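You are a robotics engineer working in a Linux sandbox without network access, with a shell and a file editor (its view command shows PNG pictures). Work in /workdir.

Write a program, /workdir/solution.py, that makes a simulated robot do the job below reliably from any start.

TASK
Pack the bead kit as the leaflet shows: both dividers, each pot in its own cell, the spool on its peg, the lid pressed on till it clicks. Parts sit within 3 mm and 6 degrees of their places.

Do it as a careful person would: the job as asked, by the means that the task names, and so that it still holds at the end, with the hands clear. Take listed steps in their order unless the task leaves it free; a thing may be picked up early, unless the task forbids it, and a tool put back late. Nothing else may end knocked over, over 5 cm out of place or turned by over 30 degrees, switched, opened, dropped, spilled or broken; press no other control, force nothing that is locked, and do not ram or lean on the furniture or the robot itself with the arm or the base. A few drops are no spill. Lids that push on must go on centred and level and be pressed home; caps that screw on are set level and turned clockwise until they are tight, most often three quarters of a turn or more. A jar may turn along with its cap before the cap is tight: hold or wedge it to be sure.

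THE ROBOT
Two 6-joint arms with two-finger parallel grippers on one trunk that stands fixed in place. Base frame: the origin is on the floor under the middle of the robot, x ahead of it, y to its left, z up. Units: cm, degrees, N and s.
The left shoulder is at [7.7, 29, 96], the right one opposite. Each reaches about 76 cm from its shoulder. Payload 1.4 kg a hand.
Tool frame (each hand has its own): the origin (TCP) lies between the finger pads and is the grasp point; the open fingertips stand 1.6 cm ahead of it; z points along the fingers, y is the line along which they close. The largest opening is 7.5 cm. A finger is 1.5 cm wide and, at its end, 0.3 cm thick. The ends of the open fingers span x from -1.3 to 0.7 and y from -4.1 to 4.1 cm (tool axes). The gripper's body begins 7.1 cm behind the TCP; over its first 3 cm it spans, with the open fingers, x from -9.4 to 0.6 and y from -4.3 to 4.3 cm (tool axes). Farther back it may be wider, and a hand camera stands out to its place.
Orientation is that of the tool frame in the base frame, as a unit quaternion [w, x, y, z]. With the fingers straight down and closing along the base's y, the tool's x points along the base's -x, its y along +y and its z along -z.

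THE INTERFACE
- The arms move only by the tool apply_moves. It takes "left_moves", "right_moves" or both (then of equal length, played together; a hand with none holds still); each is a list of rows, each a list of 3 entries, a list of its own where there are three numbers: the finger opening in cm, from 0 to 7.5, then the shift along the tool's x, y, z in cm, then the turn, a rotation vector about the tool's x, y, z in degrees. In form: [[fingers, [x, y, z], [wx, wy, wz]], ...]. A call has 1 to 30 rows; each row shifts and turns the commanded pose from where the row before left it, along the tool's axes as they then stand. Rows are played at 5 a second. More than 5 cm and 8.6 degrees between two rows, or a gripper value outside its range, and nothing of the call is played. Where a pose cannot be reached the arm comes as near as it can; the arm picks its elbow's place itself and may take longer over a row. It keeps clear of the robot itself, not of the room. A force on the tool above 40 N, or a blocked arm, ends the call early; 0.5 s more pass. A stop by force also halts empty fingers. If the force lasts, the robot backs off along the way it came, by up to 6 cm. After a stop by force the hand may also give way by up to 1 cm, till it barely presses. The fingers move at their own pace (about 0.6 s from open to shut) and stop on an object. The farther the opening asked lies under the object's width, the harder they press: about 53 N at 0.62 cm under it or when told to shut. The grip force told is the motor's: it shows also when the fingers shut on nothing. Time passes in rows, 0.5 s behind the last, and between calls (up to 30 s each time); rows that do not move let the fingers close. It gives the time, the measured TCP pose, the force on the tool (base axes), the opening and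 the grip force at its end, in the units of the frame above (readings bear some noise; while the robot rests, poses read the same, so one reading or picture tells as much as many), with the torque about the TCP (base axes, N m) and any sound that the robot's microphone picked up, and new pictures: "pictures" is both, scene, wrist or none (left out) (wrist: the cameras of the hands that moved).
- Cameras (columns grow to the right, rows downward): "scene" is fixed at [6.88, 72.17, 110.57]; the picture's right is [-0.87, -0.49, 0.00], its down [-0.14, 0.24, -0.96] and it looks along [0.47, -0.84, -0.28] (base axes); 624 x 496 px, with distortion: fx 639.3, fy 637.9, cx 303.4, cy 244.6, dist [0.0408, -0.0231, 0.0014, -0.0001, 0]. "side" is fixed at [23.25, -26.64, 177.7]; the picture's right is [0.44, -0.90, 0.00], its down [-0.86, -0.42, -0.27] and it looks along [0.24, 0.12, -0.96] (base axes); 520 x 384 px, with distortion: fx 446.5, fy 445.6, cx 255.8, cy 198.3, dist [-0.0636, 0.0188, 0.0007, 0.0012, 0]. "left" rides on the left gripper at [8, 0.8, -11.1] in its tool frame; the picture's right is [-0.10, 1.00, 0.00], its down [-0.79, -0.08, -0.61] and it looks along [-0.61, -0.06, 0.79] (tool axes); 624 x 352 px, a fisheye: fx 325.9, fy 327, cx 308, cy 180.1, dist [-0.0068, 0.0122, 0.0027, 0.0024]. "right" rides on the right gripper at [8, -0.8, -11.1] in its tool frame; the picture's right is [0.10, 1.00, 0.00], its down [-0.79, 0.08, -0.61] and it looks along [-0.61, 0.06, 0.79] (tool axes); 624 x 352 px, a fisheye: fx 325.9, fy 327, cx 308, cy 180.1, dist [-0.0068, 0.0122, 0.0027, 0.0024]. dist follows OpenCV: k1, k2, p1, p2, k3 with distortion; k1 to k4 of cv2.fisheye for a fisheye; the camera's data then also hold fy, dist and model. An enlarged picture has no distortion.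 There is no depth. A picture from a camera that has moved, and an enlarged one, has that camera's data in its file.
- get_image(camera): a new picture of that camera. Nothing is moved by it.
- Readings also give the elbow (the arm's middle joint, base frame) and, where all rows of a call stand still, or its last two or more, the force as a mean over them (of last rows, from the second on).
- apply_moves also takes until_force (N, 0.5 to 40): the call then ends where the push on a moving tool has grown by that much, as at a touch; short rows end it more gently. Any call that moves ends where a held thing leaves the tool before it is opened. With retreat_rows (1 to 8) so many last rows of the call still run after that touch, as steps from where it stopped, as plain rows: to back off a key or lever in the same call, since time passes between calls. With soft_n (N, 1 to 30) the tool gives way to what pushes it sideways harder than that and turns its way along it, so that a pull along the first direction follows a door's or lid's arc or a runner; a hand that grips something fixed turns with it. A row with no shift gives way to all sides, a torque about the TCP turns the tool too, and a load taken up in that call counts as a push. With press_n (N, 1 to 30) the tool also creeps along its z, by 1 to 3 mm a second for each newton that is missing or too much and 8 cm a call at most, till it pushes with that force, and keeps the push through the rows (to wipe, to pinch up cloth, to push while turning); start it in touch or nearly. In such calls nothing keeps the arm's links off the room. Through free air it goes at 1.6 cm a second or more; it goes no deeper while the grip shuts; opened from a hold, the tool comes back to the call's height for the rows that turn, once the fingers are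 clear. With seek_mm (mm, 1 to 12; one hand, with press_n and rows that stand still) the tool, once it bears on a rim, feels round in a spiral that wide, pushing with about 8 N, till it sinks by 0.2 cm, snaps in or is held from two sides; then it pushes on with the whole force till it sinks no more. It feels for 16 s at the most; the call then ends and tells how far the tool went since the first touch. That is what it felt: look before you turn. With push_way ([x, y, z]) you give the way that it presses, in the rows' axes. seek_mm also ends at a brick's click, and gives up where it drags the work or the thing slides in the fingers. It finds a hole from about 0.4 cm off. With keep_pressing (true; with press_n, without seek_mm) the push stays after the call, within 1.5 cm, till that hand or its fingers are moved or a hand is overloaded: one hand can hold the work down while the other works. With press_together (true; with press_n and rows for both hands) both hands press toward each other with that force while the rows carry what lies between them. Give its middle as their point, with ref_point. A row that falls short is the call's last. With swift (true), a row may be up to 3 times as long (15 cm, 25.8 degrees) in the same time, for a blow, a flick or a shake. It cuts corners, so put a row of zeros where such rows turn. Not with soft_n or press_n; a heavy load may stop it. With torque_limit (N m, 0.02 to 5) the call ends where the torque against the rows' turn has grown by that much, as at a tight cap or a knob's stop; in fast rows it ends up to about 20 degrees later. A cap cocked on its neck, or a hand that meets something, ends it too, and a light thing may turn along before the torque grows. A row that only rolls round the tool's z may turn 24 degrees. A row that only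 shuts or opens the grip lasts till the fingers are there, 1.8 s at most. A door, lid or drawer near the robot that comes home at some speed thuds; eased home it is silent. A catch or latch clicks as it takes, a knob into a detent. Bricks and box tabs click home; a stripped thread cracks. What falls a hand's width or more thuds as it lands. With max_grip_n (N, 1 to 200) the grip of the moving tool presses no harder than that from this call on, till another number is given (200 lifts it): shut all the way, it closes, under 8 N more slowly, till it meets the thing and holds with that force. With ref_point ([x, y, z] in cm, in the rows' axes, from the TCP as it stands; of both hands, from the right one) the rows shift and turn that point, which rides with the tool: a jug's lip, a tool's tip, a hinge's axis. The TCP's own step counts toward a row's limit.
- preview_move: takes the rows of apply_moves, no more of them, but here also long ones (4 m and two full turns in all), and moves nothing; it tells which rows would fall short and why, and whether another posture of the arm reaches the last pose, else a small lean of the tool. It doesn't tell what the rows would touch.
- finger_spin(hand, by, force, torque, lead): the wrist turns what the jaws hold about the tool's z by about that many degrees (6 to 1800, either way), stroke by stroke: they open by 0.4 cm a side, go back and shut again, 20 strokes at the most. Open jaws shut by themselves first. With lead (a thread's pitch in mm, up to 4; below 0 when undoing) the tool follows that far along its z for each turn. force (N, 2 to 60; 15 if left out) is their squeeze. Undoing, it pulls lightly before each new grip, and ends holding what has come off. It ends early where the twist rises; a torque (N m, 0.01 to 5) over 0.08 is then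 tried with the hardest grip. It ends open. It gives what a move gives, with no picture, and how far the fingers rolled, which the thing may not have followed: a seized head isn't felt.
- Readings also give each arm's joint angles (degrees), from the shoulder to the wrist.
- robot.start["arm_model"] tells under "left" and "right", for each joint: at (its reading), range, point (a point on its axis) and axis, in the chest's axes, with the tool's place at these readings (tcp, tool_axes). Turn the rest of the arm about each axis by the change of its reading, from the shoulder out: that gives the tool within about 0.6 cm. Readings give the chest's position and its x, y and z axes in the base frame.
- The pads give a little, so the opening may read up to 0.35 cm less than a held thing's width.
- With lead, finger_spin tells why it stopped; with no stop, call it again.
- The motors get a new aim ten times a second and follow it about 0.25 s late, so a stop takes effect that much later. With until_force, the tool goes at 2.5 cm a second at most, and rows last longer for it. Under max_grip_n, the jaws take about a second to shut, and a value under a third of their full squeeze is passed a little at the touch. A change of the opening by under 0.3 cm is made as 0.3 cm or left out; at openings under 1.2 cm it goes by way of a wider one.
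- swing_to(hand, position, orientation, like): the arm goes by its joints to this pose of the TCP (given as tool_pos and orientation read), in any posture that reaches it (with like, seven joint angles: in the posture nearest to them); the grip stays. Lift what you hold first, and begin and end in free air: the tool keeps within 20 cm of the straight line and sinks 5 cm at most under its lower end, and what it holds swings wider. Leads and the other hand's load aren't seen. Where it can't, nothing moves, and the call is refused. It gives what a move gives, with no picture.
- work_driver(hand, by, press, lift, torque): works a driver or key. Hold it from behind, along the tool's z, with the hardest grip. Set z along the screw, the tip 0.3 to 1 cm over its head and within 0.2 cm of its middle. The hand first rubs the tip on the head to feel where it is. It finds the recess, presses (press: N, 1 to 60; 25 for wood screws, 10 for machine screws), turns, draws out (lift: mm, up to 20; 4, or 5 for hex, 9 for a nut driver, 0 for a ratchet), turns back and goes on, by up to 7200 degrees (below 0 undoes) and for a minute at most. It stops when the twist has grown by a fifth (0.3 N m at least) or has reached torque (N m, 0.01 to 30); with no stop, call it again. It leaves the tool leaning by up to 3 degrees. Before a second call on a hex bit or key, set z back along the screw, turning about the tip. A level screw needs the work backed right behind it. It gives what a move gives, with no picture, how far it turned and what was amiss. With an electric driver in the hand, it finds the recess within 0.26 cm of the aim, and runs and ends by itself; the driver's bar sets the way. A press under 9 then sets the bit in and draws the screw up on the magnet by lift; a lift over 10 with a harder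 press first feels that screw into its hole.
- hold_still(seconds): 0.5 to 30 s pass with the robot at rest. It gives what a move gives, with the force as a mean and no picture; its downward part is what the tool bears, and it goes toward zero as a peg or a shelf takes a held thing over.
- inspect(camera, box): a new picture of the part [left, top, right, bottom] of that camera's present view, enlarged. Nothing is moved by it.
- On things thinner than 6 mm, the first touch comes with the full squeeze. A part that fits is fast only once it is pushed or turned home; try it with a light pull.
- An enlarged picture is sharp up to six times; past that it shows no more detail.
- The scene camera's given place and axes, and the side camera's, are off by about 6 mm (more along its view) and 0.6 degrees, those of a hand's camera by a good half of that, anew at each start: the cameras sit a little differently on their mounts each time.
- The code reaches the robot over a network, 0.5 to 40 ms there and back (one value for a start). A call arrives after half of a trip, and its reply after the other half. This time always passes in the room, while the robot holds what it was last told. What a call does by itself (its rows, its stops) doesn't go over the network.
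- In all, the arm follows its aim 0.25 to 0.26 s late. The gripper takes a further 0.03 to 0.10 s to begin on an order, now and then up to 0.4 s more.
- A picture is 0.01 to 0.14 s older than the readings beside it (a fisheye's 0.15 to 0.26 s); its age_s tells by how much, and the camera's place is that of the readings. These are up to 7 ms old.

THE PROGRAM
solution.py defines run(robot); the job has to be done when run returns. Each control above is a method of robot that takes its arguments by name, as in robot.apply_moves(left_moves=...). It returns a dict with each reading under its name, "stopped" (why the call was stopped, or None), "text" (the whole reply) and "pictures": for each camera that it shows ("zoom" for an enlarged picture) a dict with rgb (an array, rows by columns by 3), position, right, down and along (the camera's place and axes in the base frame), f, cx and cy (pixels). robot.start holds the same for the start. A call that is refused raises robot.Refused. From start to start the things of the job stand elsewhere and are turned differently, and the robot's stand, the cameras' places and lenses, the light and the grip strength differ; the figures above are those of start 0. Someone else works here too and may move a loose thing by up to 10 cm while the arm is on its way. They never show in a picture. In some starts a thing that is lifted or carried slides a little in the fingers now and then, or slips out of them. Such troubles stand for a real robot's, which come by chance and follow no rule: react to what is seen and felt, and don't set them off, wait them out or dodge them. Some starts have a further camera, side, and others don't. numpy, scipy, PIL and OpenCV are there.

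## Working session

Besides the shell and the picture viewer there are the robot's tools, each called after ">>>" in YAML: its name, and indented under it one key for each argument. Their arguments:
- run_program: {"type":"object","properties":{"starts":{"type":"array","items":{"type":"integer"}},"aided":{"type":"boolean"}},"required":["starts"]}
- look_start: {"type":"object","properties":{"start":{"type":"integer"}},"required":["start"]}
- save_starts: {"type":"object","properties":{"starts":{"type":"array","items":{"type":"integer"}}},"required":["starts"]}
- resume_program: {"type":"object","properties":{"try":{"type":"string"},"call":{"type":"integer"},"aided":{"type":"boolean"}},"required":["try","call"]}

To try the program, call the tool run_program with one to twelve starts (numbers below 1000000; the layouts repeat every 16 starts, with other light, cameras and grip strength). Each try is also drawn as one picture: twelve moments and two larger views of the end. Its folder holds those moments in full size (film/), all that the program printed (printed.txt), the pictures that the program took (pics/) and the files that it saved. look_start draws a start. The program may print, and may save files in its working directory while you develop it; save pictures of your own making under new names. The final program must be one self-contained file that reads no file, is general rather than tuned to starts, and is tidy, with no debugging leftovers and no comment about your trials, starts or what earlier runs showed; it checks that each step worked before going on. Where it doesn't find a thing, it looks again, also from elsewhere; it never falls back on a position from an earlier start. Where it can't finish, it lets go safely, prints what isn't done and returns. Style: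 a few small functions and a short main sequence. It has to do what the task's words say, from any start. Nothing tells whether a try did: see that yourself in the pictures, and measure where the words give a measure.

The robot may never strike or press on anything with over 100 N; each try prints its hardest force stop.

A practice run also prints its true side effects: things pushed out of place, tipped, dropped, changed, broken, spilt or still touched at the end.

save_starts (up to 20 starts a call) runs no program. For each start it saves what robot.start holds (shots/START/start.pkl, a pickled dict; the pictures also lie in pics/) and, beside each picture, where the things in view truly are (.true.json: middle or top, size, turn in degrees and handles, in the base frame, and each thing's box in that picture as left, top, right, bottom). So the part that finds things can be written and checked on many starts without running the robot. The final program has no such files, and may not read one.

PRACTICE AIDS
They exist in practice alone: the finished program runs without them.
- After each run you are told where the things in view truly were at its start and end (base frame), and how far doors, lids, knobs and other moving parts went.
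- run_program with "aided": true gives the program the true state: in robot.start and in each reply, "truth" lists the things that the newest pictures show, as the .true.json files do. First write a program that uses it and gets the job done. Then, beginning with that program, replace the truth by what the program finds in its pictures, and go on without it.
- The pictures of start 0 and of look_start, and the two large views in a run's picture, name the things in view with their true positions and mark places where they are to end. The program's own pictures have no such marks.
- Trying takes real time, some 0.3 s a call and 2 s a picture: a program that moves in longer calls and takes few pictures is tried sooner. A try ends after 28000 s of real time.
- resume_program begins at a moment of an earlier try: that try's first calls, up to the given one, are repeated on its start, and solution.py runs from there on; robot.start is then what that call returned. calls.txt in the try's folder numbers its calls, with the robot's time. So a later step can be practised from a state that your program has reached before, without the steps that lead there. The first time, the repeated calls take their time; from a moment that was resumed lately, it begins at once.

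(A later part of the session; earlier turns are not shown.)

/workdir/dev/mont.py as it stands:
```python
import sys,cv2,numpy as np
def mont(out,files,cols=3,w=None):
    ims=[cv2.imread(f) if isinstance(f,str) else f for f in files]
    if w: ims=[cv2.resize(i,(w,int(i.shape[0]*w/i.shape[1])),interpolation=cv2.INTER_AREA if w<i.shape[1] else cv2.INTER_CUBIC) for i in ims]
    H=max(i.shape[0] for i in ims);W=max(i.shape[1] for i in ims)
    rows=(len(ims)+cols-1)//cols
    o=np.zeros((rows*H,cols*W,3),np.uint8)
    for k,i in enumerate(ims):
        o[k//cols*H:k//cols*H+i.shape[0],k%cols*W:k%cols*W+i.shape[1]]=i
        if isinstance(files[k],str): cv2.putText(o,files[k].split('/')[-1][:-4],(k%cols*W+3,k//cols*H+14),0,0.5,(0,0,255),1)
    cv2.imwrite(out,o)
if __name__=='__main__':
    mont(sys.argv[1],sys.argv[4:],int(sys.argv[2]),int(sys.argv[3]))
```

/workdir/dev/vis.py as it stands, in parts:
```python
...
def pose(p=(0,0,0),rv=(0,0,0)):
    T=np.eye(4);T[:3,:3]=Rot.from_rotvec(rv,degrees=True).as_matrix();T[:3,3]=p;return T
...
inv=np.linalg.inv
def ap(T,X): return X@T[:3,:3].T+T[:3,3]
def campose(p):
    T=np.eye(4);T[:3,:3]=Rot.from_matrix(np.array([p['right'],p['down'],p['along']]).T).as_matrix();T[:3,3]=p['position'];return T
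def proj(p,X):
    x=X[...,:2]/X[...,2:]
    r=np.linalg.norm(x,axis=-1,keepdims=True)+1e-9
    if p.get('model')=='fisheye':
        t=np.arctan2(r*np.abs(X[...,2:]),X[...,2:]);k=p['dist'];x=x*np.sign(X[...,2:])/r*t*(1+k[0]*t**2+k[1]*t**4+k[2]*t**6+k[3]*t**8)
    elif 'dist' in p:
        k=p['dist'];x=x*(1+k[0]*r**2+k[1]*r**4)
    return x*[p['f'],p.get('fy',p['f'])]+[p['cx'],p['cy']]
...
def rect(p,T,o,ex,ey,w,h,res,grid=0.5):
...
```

View /workdir/dev/a.png

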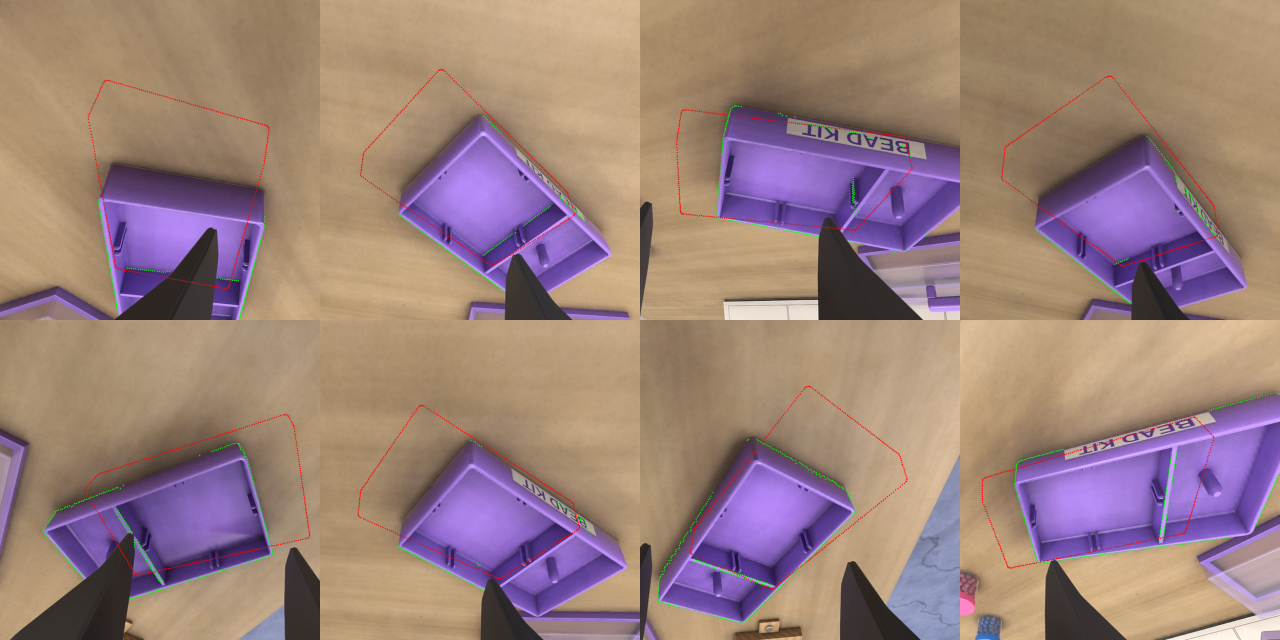

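View /workdir/dev/b.png

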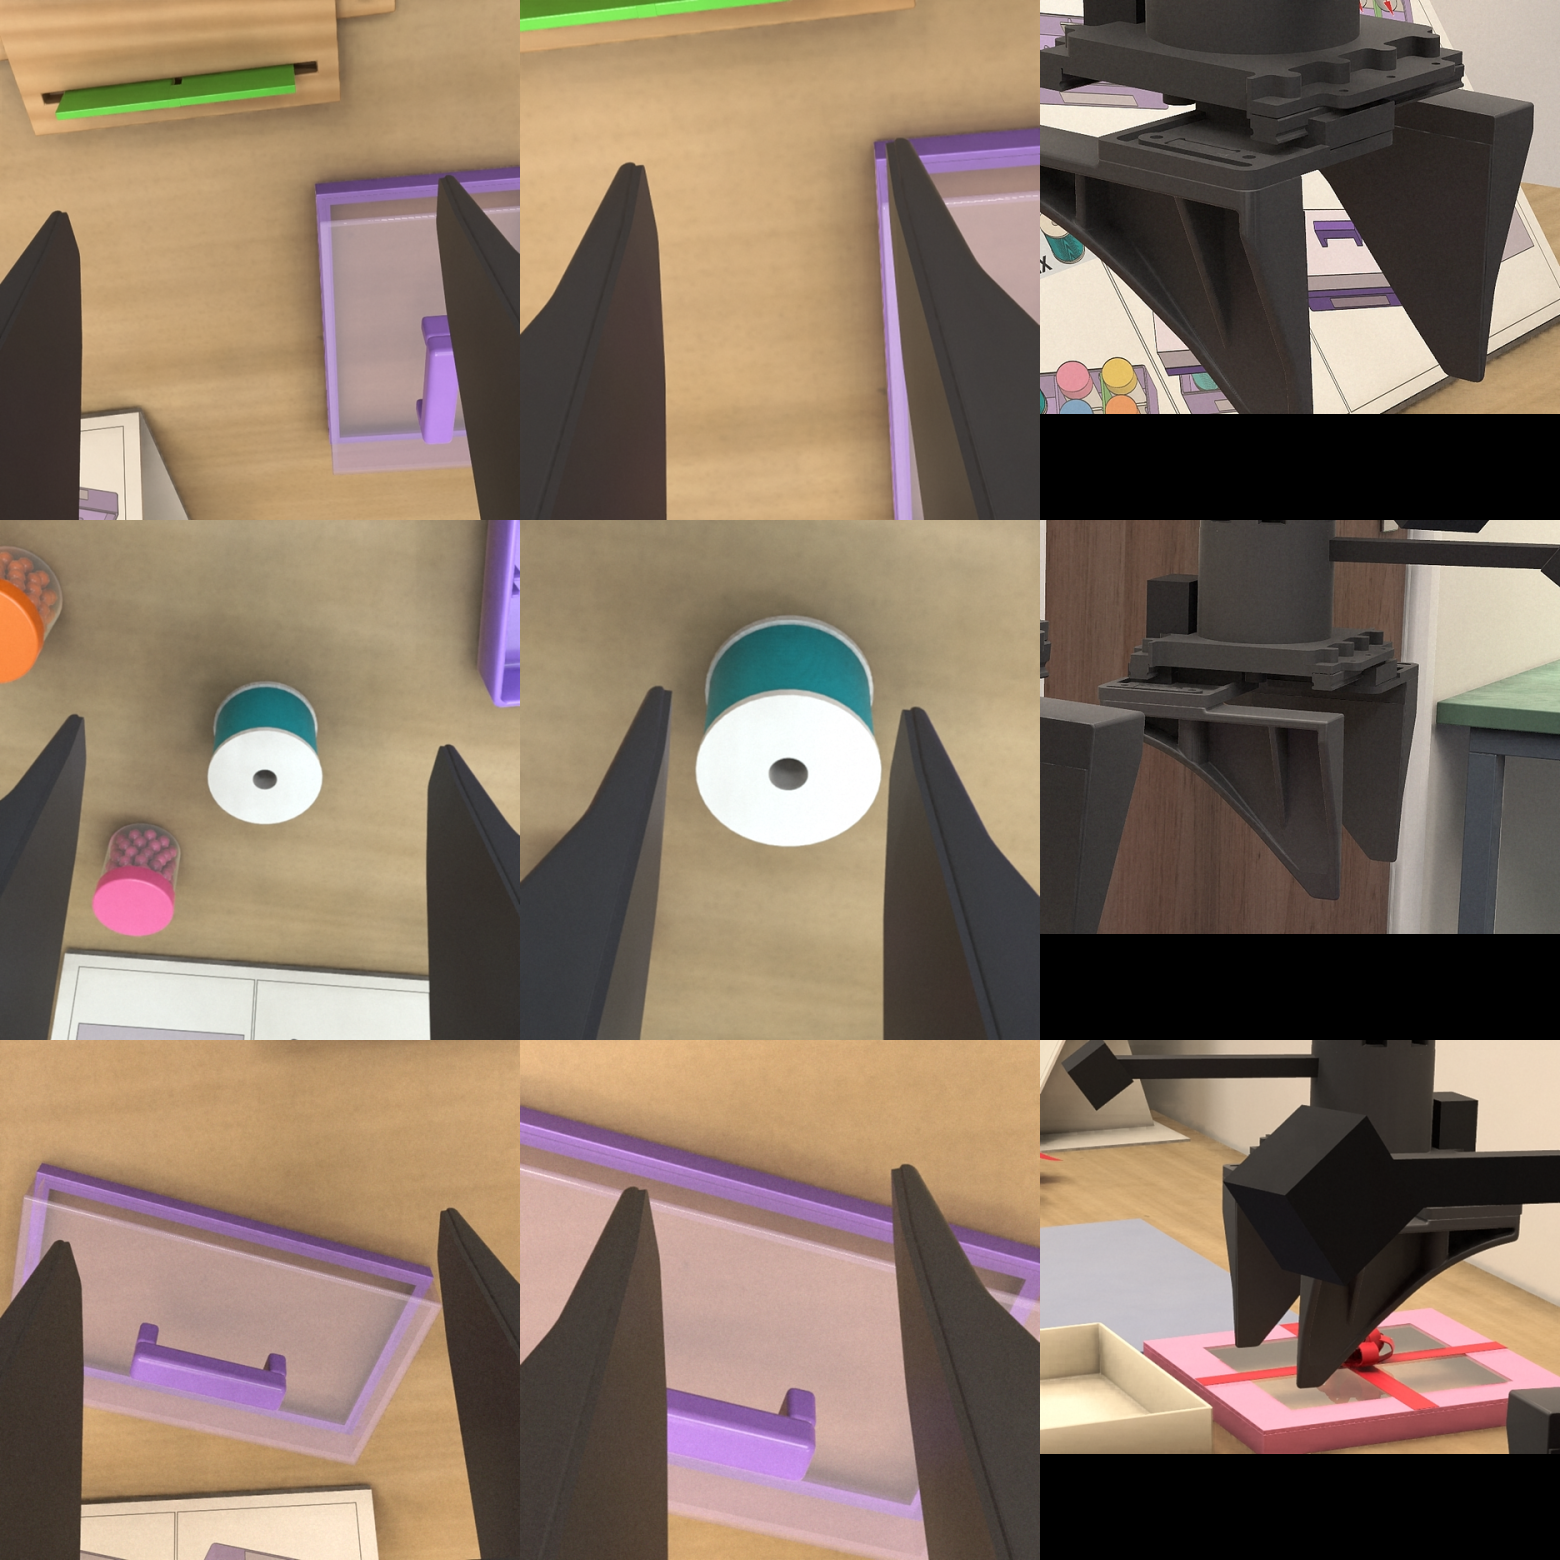

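```bash
cd /workdir; df -h . | tail -1
cat > dev/t6.py <<'E'
import sys,glob,json;sys.path.insert(0,'dev')
from vis import *;from mont import mont
def balance(rgb):
    hsv=cv2.cvtColor(rgb.astype(np.float32),cv2.COLOR_RGB2HSV)
    m=(hsv[...,0]>18)&(hsv[...,0]<55)&(hsv[...,1]>.25)&(hsv[...,1]<.65)&(hsv[...,2]>70)
    t=np.median(rgb[m],0);return t,rgb*(np.array([180,150,105])/t).astype(np.float32)
R={}
for s in range(16):
    st=pickle.load(open(f'shots/{s}/start.pkl','rb'))
    for c,p in st['pictures'].items():
        t,im=balance(p['rgb']);R.setdefault('table '+c[:2],[]).append(cv2.cvtColor(np.float32([[t]]),cv2.COLOR_RGB2HSV)[0,0])
        hsv=cv2.cvtColor(im,cv2.COLOR_RGB2HSV)
        if c in('left','right'): R.setdefault('finger',[]).extend([hsv[230,200],hsv[230,430],hsv[320,300]])
        for th in json.load(open(f'shots/{s}/pics/000_{c}.true.json'))['things']:
            b=th['box'];h=hsv[b[1]:b[3],b[0]:b[2]].reshape(-1,3);n=th['name']
            if len(h)<150: continue
            if 'pot' in n or 'short' in n or 'spool' in n or 'case' in n:
                k=h[:,1]*h[:,2]*(np.abs(h[:,0]-36)>(5 if 'pot' in n else 40));v=h[k>np.percentile(k,85)]
                if len(v) and np.median(v[:,1]*v[:,2])>40: R.setdefault(n,[]).append(np.median(v,0))
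            if 'spool' in n or 'long' in n:
                k=h[:,2]*(1-h[:,1]);v=h[k>np.percentile(k,88)]
                if len(v) and np.median(v[:,2])>120: R.setdefault(n+' w',[]).append(np.median(v,0))
for k,v in R.items(): print(k.ljust(22),len(v),*np.percentile(v,[3,50,97],axis=0).T)
E
python3 dev/t6.py
```

```text
/dev/vda        252G  2.1G   80G   3% /Traceback (most recent call last):
  File "/workdir/dev/t6.py", line 15, in <module>
    b=th['box'];h=hsv[b[1]:b[3],b[0]:b[2]].reshape(-1,3);n=th['name']
      ~~^^^^^^^
KeyError: 'box'
```

```bash
cd /workdir; sed -i "s/            b=th\['box'\]/            if 'box' not in th: continue\n            b=th['box']/" dev/t6.py; python3 dev/t6.py; cat > dev/t7.py <<'E'
import sys,glob;sys.path.insert(0,'dev')
from vis import *;from mont import mont
L=pickle.load(open('runs/006_start0/log.pkl','rb'))
X,Y,Z=np.eye(3)
S=[l for l in L if l['cam']=='scene'];C=inv(campose(S[0]['pic']))
# correct the scene camera's small turn with the blue pot
pot=S[3]['pic'];P=pose([52.1,-.5,74],[0,0,32]);u=proj(pot,ap(C@P,np.array([[0,0,4.2]])))[0];print(u)
want=np.array([(704-480)*1.3,(1093-960)*1.3]);d=(want-u)/pot['f'];C=pose(rv=np.degrees([-d[1],d[0],0]))@C
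ims=[rect(pot,C@P,[0,0,2.2],X,Z,5,5,.0125),rect(S[4]['pic'],C@pose([52.2,-20.7,74],[0,0,26]),[0,0,2.2],X,Z,5.6,5.6,.014)]
Lp=C@pose([61.3,28.1,74],[0,0,-1])
ims+=[rect(S[0]['pic'],Lp,[-1.5,.6,4.2],X,Z,5,5,.0125),rect(S[0]['pic'],Lp,[-2.9,0,4.2],Y,Z,5,5,.0125),rect(S[0]['pic'],Lp,[-8.6,-3.5,2],Y,Z,5,5,.0125)]
ims+=[rect(S[2]['pic'],C@pose([41.7,18.5,74.6],[0,0,-90]),[0,-.15,1.5],X,Z,4,4,.01)]
sd=[l for l in L if l['cam']=='side'][0]['pic'];Ls=inv(campose(sd))@pose([61.3,28.1,74],[0,0,-1])
ims+=[rect(sd,Ls,[0,0,5.4],X,Y,10,10,.025,1)]
L8=pickle.load(open('runs/008_start0/log.pkl','rb'));l=[l for l in L8 if l['tag']=='fs'][0]
ims+=[rect(l['pic'],C@l['T'],[-2,-3.75,-2],X,-Z,10,10,.025,1)]
mont('dev/a.png',ims,4)
E
python3 dev/t7.py
```

```text
table sc               16 [28.92 34.02 36.34] [0.36 0.41 0.46] [153.5 179.5 209.7]
purple bead case       62 [268.19 271.44 281.56] [0.28 0.4  0.47] [159.22 189.76 212.44]
long divider w         56 [34.91 38.23 68.46] [0.09 0.18 0.28] [195.94 228.02 255.21]
short divider          59 [76.88 93.1  98.71] [0.45 0.61 0.73] [109.06 155.73 191.72]
pink bead pot          58 [340.39 343.95 349.97] [0.39 0.48 0.58] [193.83 239.51 261.21]
yellow bead pot        59 [43.12 47.92 61.15] [0.5  0.74 0.88] [203.05 239.66 266.78]
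blue bead pot          56 [204.   207.29 209.71] [0.46 0.64 0.72] [200.56 219.59 245.95]
orange bead pot        58 [21.8  24.38 28.98] [0.56 0.72 0.85] [206.17 240.32 266.05]
elastic cord spool     44 [164.77 174.23 177.56] [0.56 0.68 0.73] [ 86.32 106.68 125.15]
elastic cord spool w   48 [ 40.69  53.22 108.82] [0.03 0.07 0.14] [221.05 249.53 270.94]
table ri               16 [31.89 34.4  38.26] [0.31 0.39 0.44] [158.25 185.   216.75]
finger                 96 [  9.43  29.76 119.02] [0.08 0.17 0.4 ] [ 26.25  57.98 235.78]
clear case lid         37 [271.68 279.73 351.54] [0.28 0.34 0.43] [141.11 160.39 179.6 ]
table le               16 [31.96 33.43 37.03] [0.33 0.39 0.44] [169. 182. 205.]
table si               16 [30.41 34.06 36.76] [0.31 0.37 0.41] [168.7 180.  211.2]
[277.53  88.13]
```

View /workdir/dev/a.png

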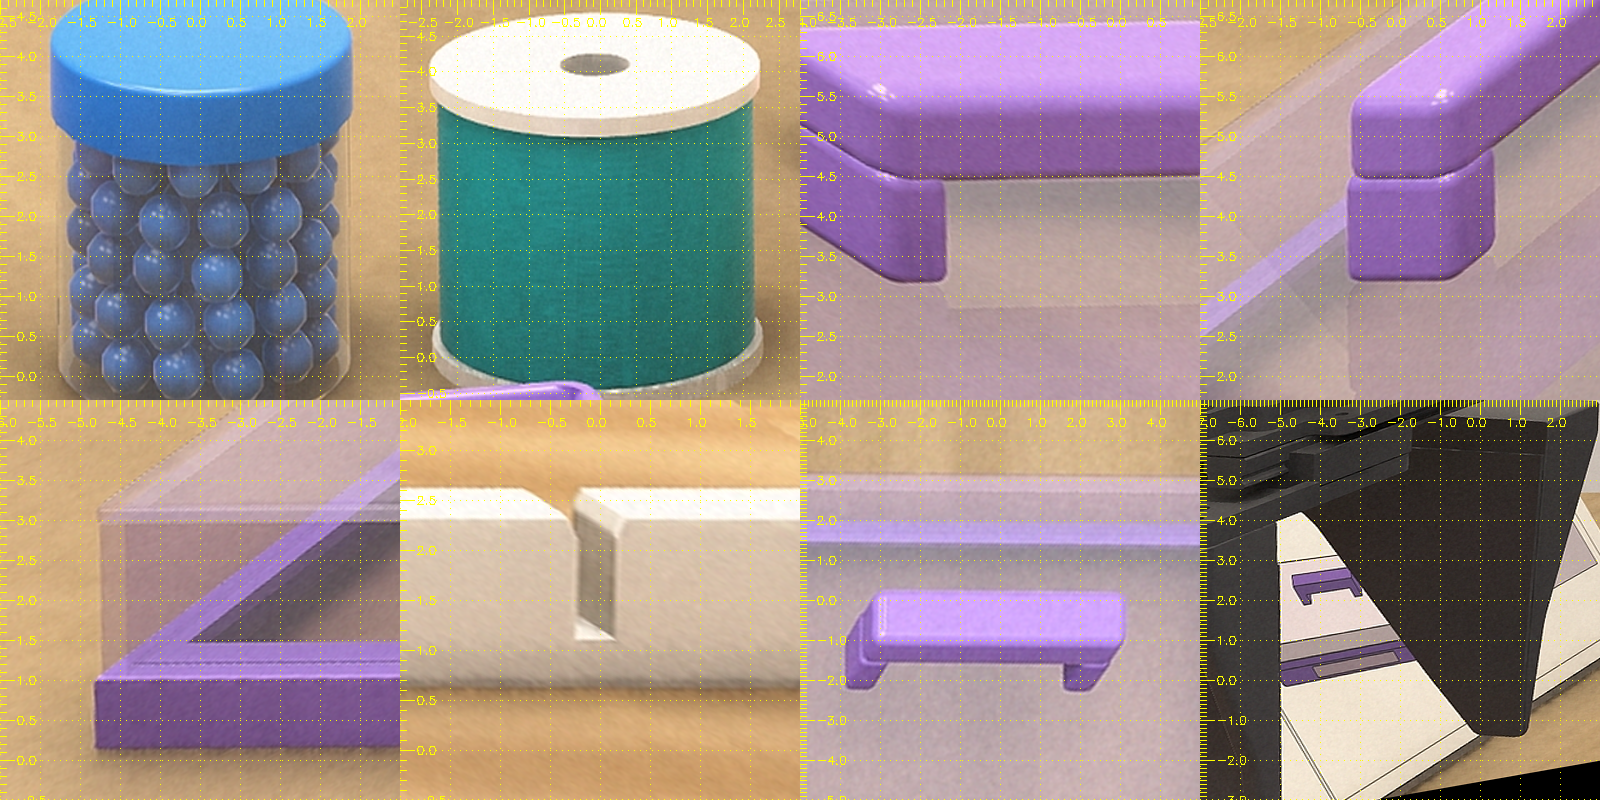

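```bash
cd /workdir; ls; ls dev runs; wc -l dev/*.py
```

```text
dev
pics
runs
shots
solution.py
start0
dev:
D.pkl
F.pkl
a.png
arm.py
b.png
base.py
fr.py
fr2.py
kin.py
mont.py
sheet_left.png
sheet_right.png
sheet_scene.png
sheet_side.png
t1.py
t2.py
t3.py
t4.py
t5.py
t6.py
t7.py
tab.py
vis.py

runs:
002_start1
003_start0
004_start0
005_start0
005_start21
005_start38
006_start0
007_start0
008_start0
008_start11
008_start13
008_start14
008_start3
008_start4
   29 dev/arm.py
   34 dev/base.py
   11 dev/fr.py
   13 dev/fr2.py
   50 dev/kin.py
   13 dev/mont.py
   14 dev/t1.py
   10 dev/t2.py
   15 dev/t3.py
   38 dev/t4.py
   17 dev/t5.py
   24 dev/t6.py
   17 dev/t7.py
   18 dev/tab.py
   82 dev/vis.py
  385 total
```

```bash
cd /workdir; cat dev/kin.py; cat dev/base.py; cat dev/vis.py; cat dev/fr2.py
```

```text
import numpy as np,pickle
from scipy.spatial.transform import Rotation as Rot
st=pickle.load(open('/workdir/shots/0/start.pkl','rb'))
J=[0,1,3,4,5,6]
class Arm:
    def __init__(s,side,st=st):
        m=st['arm_model'][side]; c=np.array(st['chest position'])
        s.q0=np.array(m['at'])[J]; s.rng=np.array(m['range'])[J]; s.pt=np.array(m['point'])[J]+c; s.ax=np.array(m['axis'])[J]
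        s.ax/=np.linalg.norm(s.ax,axis=1)[:,None]
        s.T0=np.eye(4); s.T0[:3,:3]=Rot.from_matrix(np.array(m['tool_axes']).T).as_matrix(); s.T0[:3,3]=m['tcp']+c
    def fk(s,q,jac=False):
        T=np.eye(4); A=[];P=[]
        for a,p,d in zip(s.ax,s.pt,np.radians(q-s.q0)):
            A.append(T[:3,:3]@a);P.append(T[:3,:3]@p+T[:3,3])
            M=np.eye(4);M[:3,:3]=Rot.from_rotvec(a*d).as_matrix();M[:3,3]=p-M[:3,:3]@p
            T=T@M
        T=T@s.T0
        if jac:
            A=np.array(A);P=np.array(P)
            return T,np.vstack([np.cross(A,T[:3,3]-P).T,A.T])
        return T
    def ik(s,T,q=None):
        q=s.q0.copy() if q is None else q.copy()
        for i in range(60):
            F,Jm=s.fk(q,True)
            e=np.r_[T[:3,3]-F[:3,3],20*Rot.from_matrix(T[:3,:3]@F[:3,:3].T).as_rotvec()]
            if np.linalg.norm(e)<0.01: break
            Jm[3:]*=20
            dq=np.degrees(np.linalg.solve(Jm.T@Jm+0.5*np.eye(6),Jm.T@e))
            dq*=min(1,20/np.abs(dq).max())
            q=np.clip(q+dq,s.rng[:,0],s.rng[:,1])
        return q,np.linalg.norm(e)
def tool(p,yaw,pitch=0,roll=0):
    T=np.eye(4);T[:3,:3]=Rot.from_euler('z',yaw,degrees=True).as_matrix()@np.diag([-1,1,-1.])@Rot.from_euler('YX',[-pitch,roll],degrees=True).as_matrix();T[:3,3]=p;return T
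if __name__=='__main__':
    np.set_printoptions(precision=2,suppress=True)
    a=Arm('left')
    print(tool([0,0,0],0,30))
    print(a.fk(np.array([0,0,0,0,90,0.]))); print(a.fk(np.array([0,90,0,0,90,0.])))
    for z in (78,84):
      for yaw in (0,30,60,90,110):
        row=[]
        for pitch in (-20,-10,0,10,20,30,40,50):
            q=None;rs=[]
            for r in np.arange(25,80,1.0):
                q,e=a.ik(tool([6+r,30,z],yaw,pitch),q)
                if e<0.05: rs.append(r)
                else: q=None
            row.append((pitch,int(min(rs)),int(max(rs))) if rs else None)
        print(z,yaw,row)
import numpy as np, pickle, time, cv2
from scipy.spatial.transform import Rotation as Rot
np.set_printoptions(precision=2,suppress=True,linewidth=200)
def tool(p,yaw,pitch=0,roll=0):
    T=np.eye(4);T[:3,:3]=Rot.from_euler('z',yaw,degrees=True).as_matrix()@np.diag([-1,1,-1.])@Rot.from_euler('YX',[-pitch,roll],degrees=True).as_matrix();T[:3,3]=p;return T
def rpose(r,side):
    T=np.eye(4);w,x,y,z=r[side+'_orientation'];T[:3,:3]=Rot.from_quat([x,y,z,w]).as_matrix();T[:3,3]=r[side+'_tool_pos'];return T
def rows_to(A,B,g,step=3.0,n=None):
    rv=Rot.from_matrix(A[:3,:3].T@B[:3,:3]).as_rotvec(degrees=True); d=B[:3,3]-A[:3,3]
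    n=n or int(max(1,np.ceil(np.linalg.norm(d)/step),np.ceil(np.linalg.norm(rv)/8)))
    out=[];R=A[:3,:3]
    for i in range(n):
        out.append([g,(R.T@d/n).tolist(),(rv/n).tolist()]);R=R@Rot.from_rotvec(rv/n,degrees=True).as_matrix()
    return out
LOG=[];OUT=[]
class H:
    def __init__(s,robot,side):
        s.r=robot;s.side=side;s.last=robot.start;s.cmd=rpose(s.last,side);s.g=s.last[side+'_gripper_width'] if s.last[side+'_gripper_width']<7.4 else 7.5
    @property
    def T(s): return rpose(s.last,s.side)
    def go(s,T,g=None,step=3.0,n=None,still=0,tag='',**k):
        if g is not None: s.g=g
        rows=rows_to(s.cmd,T,s.g,step,n)+[[s.g,[0,0,0],[0,0,0]]]*still
        s.last=s.r.apply_moves(**{s.side+'_moves':rows},pictures='none',**k);s.cmd=T.copy()
        e=s.T[:3,3]-T[:3,3];er=Rot.from_matrix(s.T[:3,:3]@T[:3,:3].T).as_rotvec(degrees=True)
        OUT.append(' '.join(map(str,(tag,s.side,'t',s.last['time'],'cmd',T[:3,3],'err',e,er,'F',s.last[s.side+'_contact_force'],'w',s.last[s.side+'_gripper_width'],s.last['stopped']))))
        return s.last
    def snap(s,tag,box=None,cam=None):
        t=time.time()
        r=s.r.inspect(camera=cam or s.side,box=box) if box else s.r.get_image(camera=cam or s.side)
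        p=list(r['pictures'].values())[0]
        LOG.append(dict(tag=tag,side=s.side,cam=cam or s.side,pic=p,T=s.T,truth=r.get('truth'),w=s.last[s.side+'_gripper_width'],q=s.last[s.side+'_joint angles'],box=box))
        return p
def save(): pickle.dump(LOG,open('log.pkl','wb'));open('out.txt','w').write('\n'.join(OUT))
import numpy as np,cv2,pickle
from scipy.spatial.transform import Rotation as Rot
from scipy.optimize import least_squares
from scipy.ndimage import map_coordinates
np.set_printoptions(precision=2,suppress=True,linewidth=200)
def pose(p=(0,0,0),rv=(0,0,0)):
    T=np.eye(4);T[:3,:3]=Rot.from_rotvec(rv,degrees=True).as_matrix();T[:3,3]=p;return T
def six(T): return np.r_[T[:3,3],Rot.from_matrix(T[:3,:3]).as_rotvec(degrees=True)]
inv=np.linalg.inv
def ap(T,X): return X@T[:3,:3].T+T[:3,3]
def campose(p):
    T=np.eye(4);T[:3,:3]=Rot.from_matrix(np.array([p['right'],p['down'],p['along']]).T).as_matrix();T[:3,3]=p['position'];return T
def proj(p,X):
    x=X[...,:2]/X[...,2:]
    r=np.linalg.norm(x,axis=-1,keepdims=True)+1e-9
    if p.get('model')=='fisheye':
        t=np.arctan2(r*np.abs(X[...,2:]),X[...,2:]);k=p['dist'];x=x*np.sign(X[...,2:])/r*t*(1+k[0]*t**2+k[1]*t**4+k[2]*t**6+k[3]*t**8)
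    elif 'dist' in p:
        k=p['dist'];x=x*(1+k[0]*r**2+k[1]*r**4)
    return x*[p['f'],p.get('fy',p['f'])]+[p['cx'],p['cy']]
def slab(l,w,z0,z1,r=0.0,n=4):
    a=np.radians(np.concatenate([np.linspace(0,90,n)+90*k for k in range(4)]))
    s=np.repeat([[1,1],[-1,1],[-1,-1],[1,-1]],n,0)
    xy=s*[l/2-r,w/2-r]+r*np.c_[np.cos(a),np.sin(a)]
    return np.vstack([np.c_[xy,np.full(len(xy),z)] for z in (z0,z1)])
def outline(p,T,pts,step=4):
    u=proj(p,ap(T,pts));h=cv2.convexHull(u.astype(np.float32),returnPoints=False)[:,0]
    X=[];N=[]
    for a,b in zip(h,np.roll(h,-1)):
        d=u[b]-u[a];L=np.linalg.norm(d)
        if L<0.5: continue
        n=int(min(200,np.ceil(L/step)));t=(np.arange(n)+.5)[:,None]/n
        X.append(pts[a]+t*(pts[b]-pts[a]));N.append(np.tile([d[1]/L,-d[0]/L],(n,1)))
    return np.vstack(X),np.vstack(N)
def sample(im,U):
    U=U.astype(np.float32)
    return cv2.remap(im,U[...,0],U[...,1],cv2.INTER_LINEAR,borderMode=cv2.BORDER_CONSTANT,borderValue=[np.nan]*3)
def purple(c):
    s=c.sum(-1)+30;return (c[...,2]-c[...,1])/s>0.05
def dark(c): return c.max(-1)<75
def edges(im,u,N,rng,inside):
    t=np.arange(-rng-4,rng+4.1,.5);C=sample(im,u[:,None]+N[:,None]*t[:,None])
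    ok=np.isfinite(C).all(-1);C=np.nan_to_num(C)
    I=inside(C)&ok;O=~I&~dark(C)&ok
    k=6;sc=np.zeros(I.shape)
    sc[:,k:-k]=I[:,:-2*k]&I[:,2:-2*k+2]&O[:,2*k:]&O[:,2*k-2:-2]
    ch=(C[...,2]-C[...,1])/(C.sum(-1)+30)
    g=np.zeros(I.shape);g[:,1:-1]=np.linalg.norm(C[:,2:]-C[:,:-2],axis=-1)
    i=(g*sc).argmax(1);r=np.arange(len(u));good=(g*sc)[r,i]>0
    i=np.clip(i,2,len(t)-3);W=np.stack([g[r,i+j] for j in (-2,-1,0,1,2)],1);W=W-W.min(1,keepdims=True)+1e-6
    return t[i]+.5*(W@np.arange(-2,3))/W.sum(1),good
def fit(p,T,pts,inside,ranges=(60,30,12,5,3),sig=(3,3,3,8,8,8)):
    im=p['rgb'].astype(np.float32);T0=T.copy();x=np.zeros(6)
    for rng in ranges:
        X,N=outline(p,T,pts);u=proj(p,ap(T,X));d,g=edges(im,u,N,rng,inside)
        X,N,tg=X[g],N[g],(u+N*d[:,None])[g]
        f=lambda x:np.r_[((proj(p,ap(T0@pose(x[:3],x[3:]),X))-tg)*N).sum(1)/(rng/6),x/sig]
        x=least_squares(f,x,loss='cauchy').x;T=T0@pose(x[:3],x[3:])
    return T,X,N,tg
CASE=np.vstack([slab(16.6,9.4,0.1,2.9,.3),slab(16.4,9.2,0,3,.2)])
def truthT(t): return pose([*t['centre'][:2],t['foot_top_z'][0]],[0,0,t['yaw']])
def draw(p,T,pts,tg=None):
    im=p['rgb'][:,:,::-1].copy();X,N=outline(p,T,pts)
    for a in proj(p,ap(T,X)): cv2.circle(im,tuple(np.round(a).astype(int).tolist()),1,(0,0,255),-1)
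    if tg is not None:
        for a in tg: cv2.circle(im,tuple(np.round(a).astype(int).tolist()),1,(0,255,0),-1)
    return im
def rect(p,T,o,ex,ey,w,h,res,grid=0.5):
    xs=np.arange(-w/2,w/2,res);ys=np.arange(h/2,-h/2,-res);A,B=np.meshgrid(xs,ys)
    X=np.array(o)+A[...,None]*np.array(ex)+B[...,None]*np.array(ey)
    U=proj(p,ap(T,X)).astype(np.float32)
    im=cv2.remap(p['rgb'][:,:,::-1],U[...,0],U[...,1],cv2.INTER_CUBIC)
    ox=np.dot(o,ex);oy=np.dot(o,ey)
    for v in np.arange(np.ceil((ox-w/2)/0.1),(ox+w/2)/0.1)*0.1:
        c=int(round((v-ox+w/2)/res));big=abs(v/grid-round(v/grid))<.01
        cv2.line(im,(c,0),(c,14 if big else 6),(0,255,255),1)
        if big: cv2.putText(im,'%.1f'%v,(c-14,26),0,.4,(0,255,255));im[::6,min(c,im.shape[1]-1)]=(0,255,255)
    for v in np.arange(np.ceil((oy-h/2)/0.1),(oy+h/2)/0.1)*0.1:
        c=int(round((oy+h/2-v)/res));big=abs(v/grid-round(v/grid))<.01
        cv2.line(im,(0,c),(14 if big else 6,c),(0,255,255),1)
        if big: cv2.putText(im,'%.1f'%v,(16,c+4),0,.4,(0,255,255));im[min(c,im.shape[0]-1),::6]=(0,255,255)
    return im
import sys,pickle,glob;sys.path.insert(0,'dev')
from kin import *
np.set_printoptions(precision=2,suppress=True,linewidth=200,floatmode='fixed',sign=' ')
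def fine(a,q,T):
    F,Jm=a.fk(q,True);Jm=Jm*np.pi/180
    e=np.r_[(T[:3,3]-F[:3,3])/.01,Rot.from_matrix(T[:3,:3]@F[:3,:3].T).as_rotvec()/np.radians(.04),np.zeros(6)]
    M=np.vstack([Jm[:3]/.01,Jm[3:]/np.radians(.04),np.eye(6)/.035])
    return q+np.linalg.lstsq(M,e,rcond=None)[0]
if __name__=='__main__':
  D,m=pickle.load(open(sys.argv[1],'rb'));a=Arm('left',{'arm_model':m,'chest position':[0,0,96]});pq=0
  for d in D:
    q=fine(a,d['q'],d['T'])
    print(d['tag'][:10].ljust(10),'dq',q-pq,'e',d['qs'][-1]-q);pq=q
```

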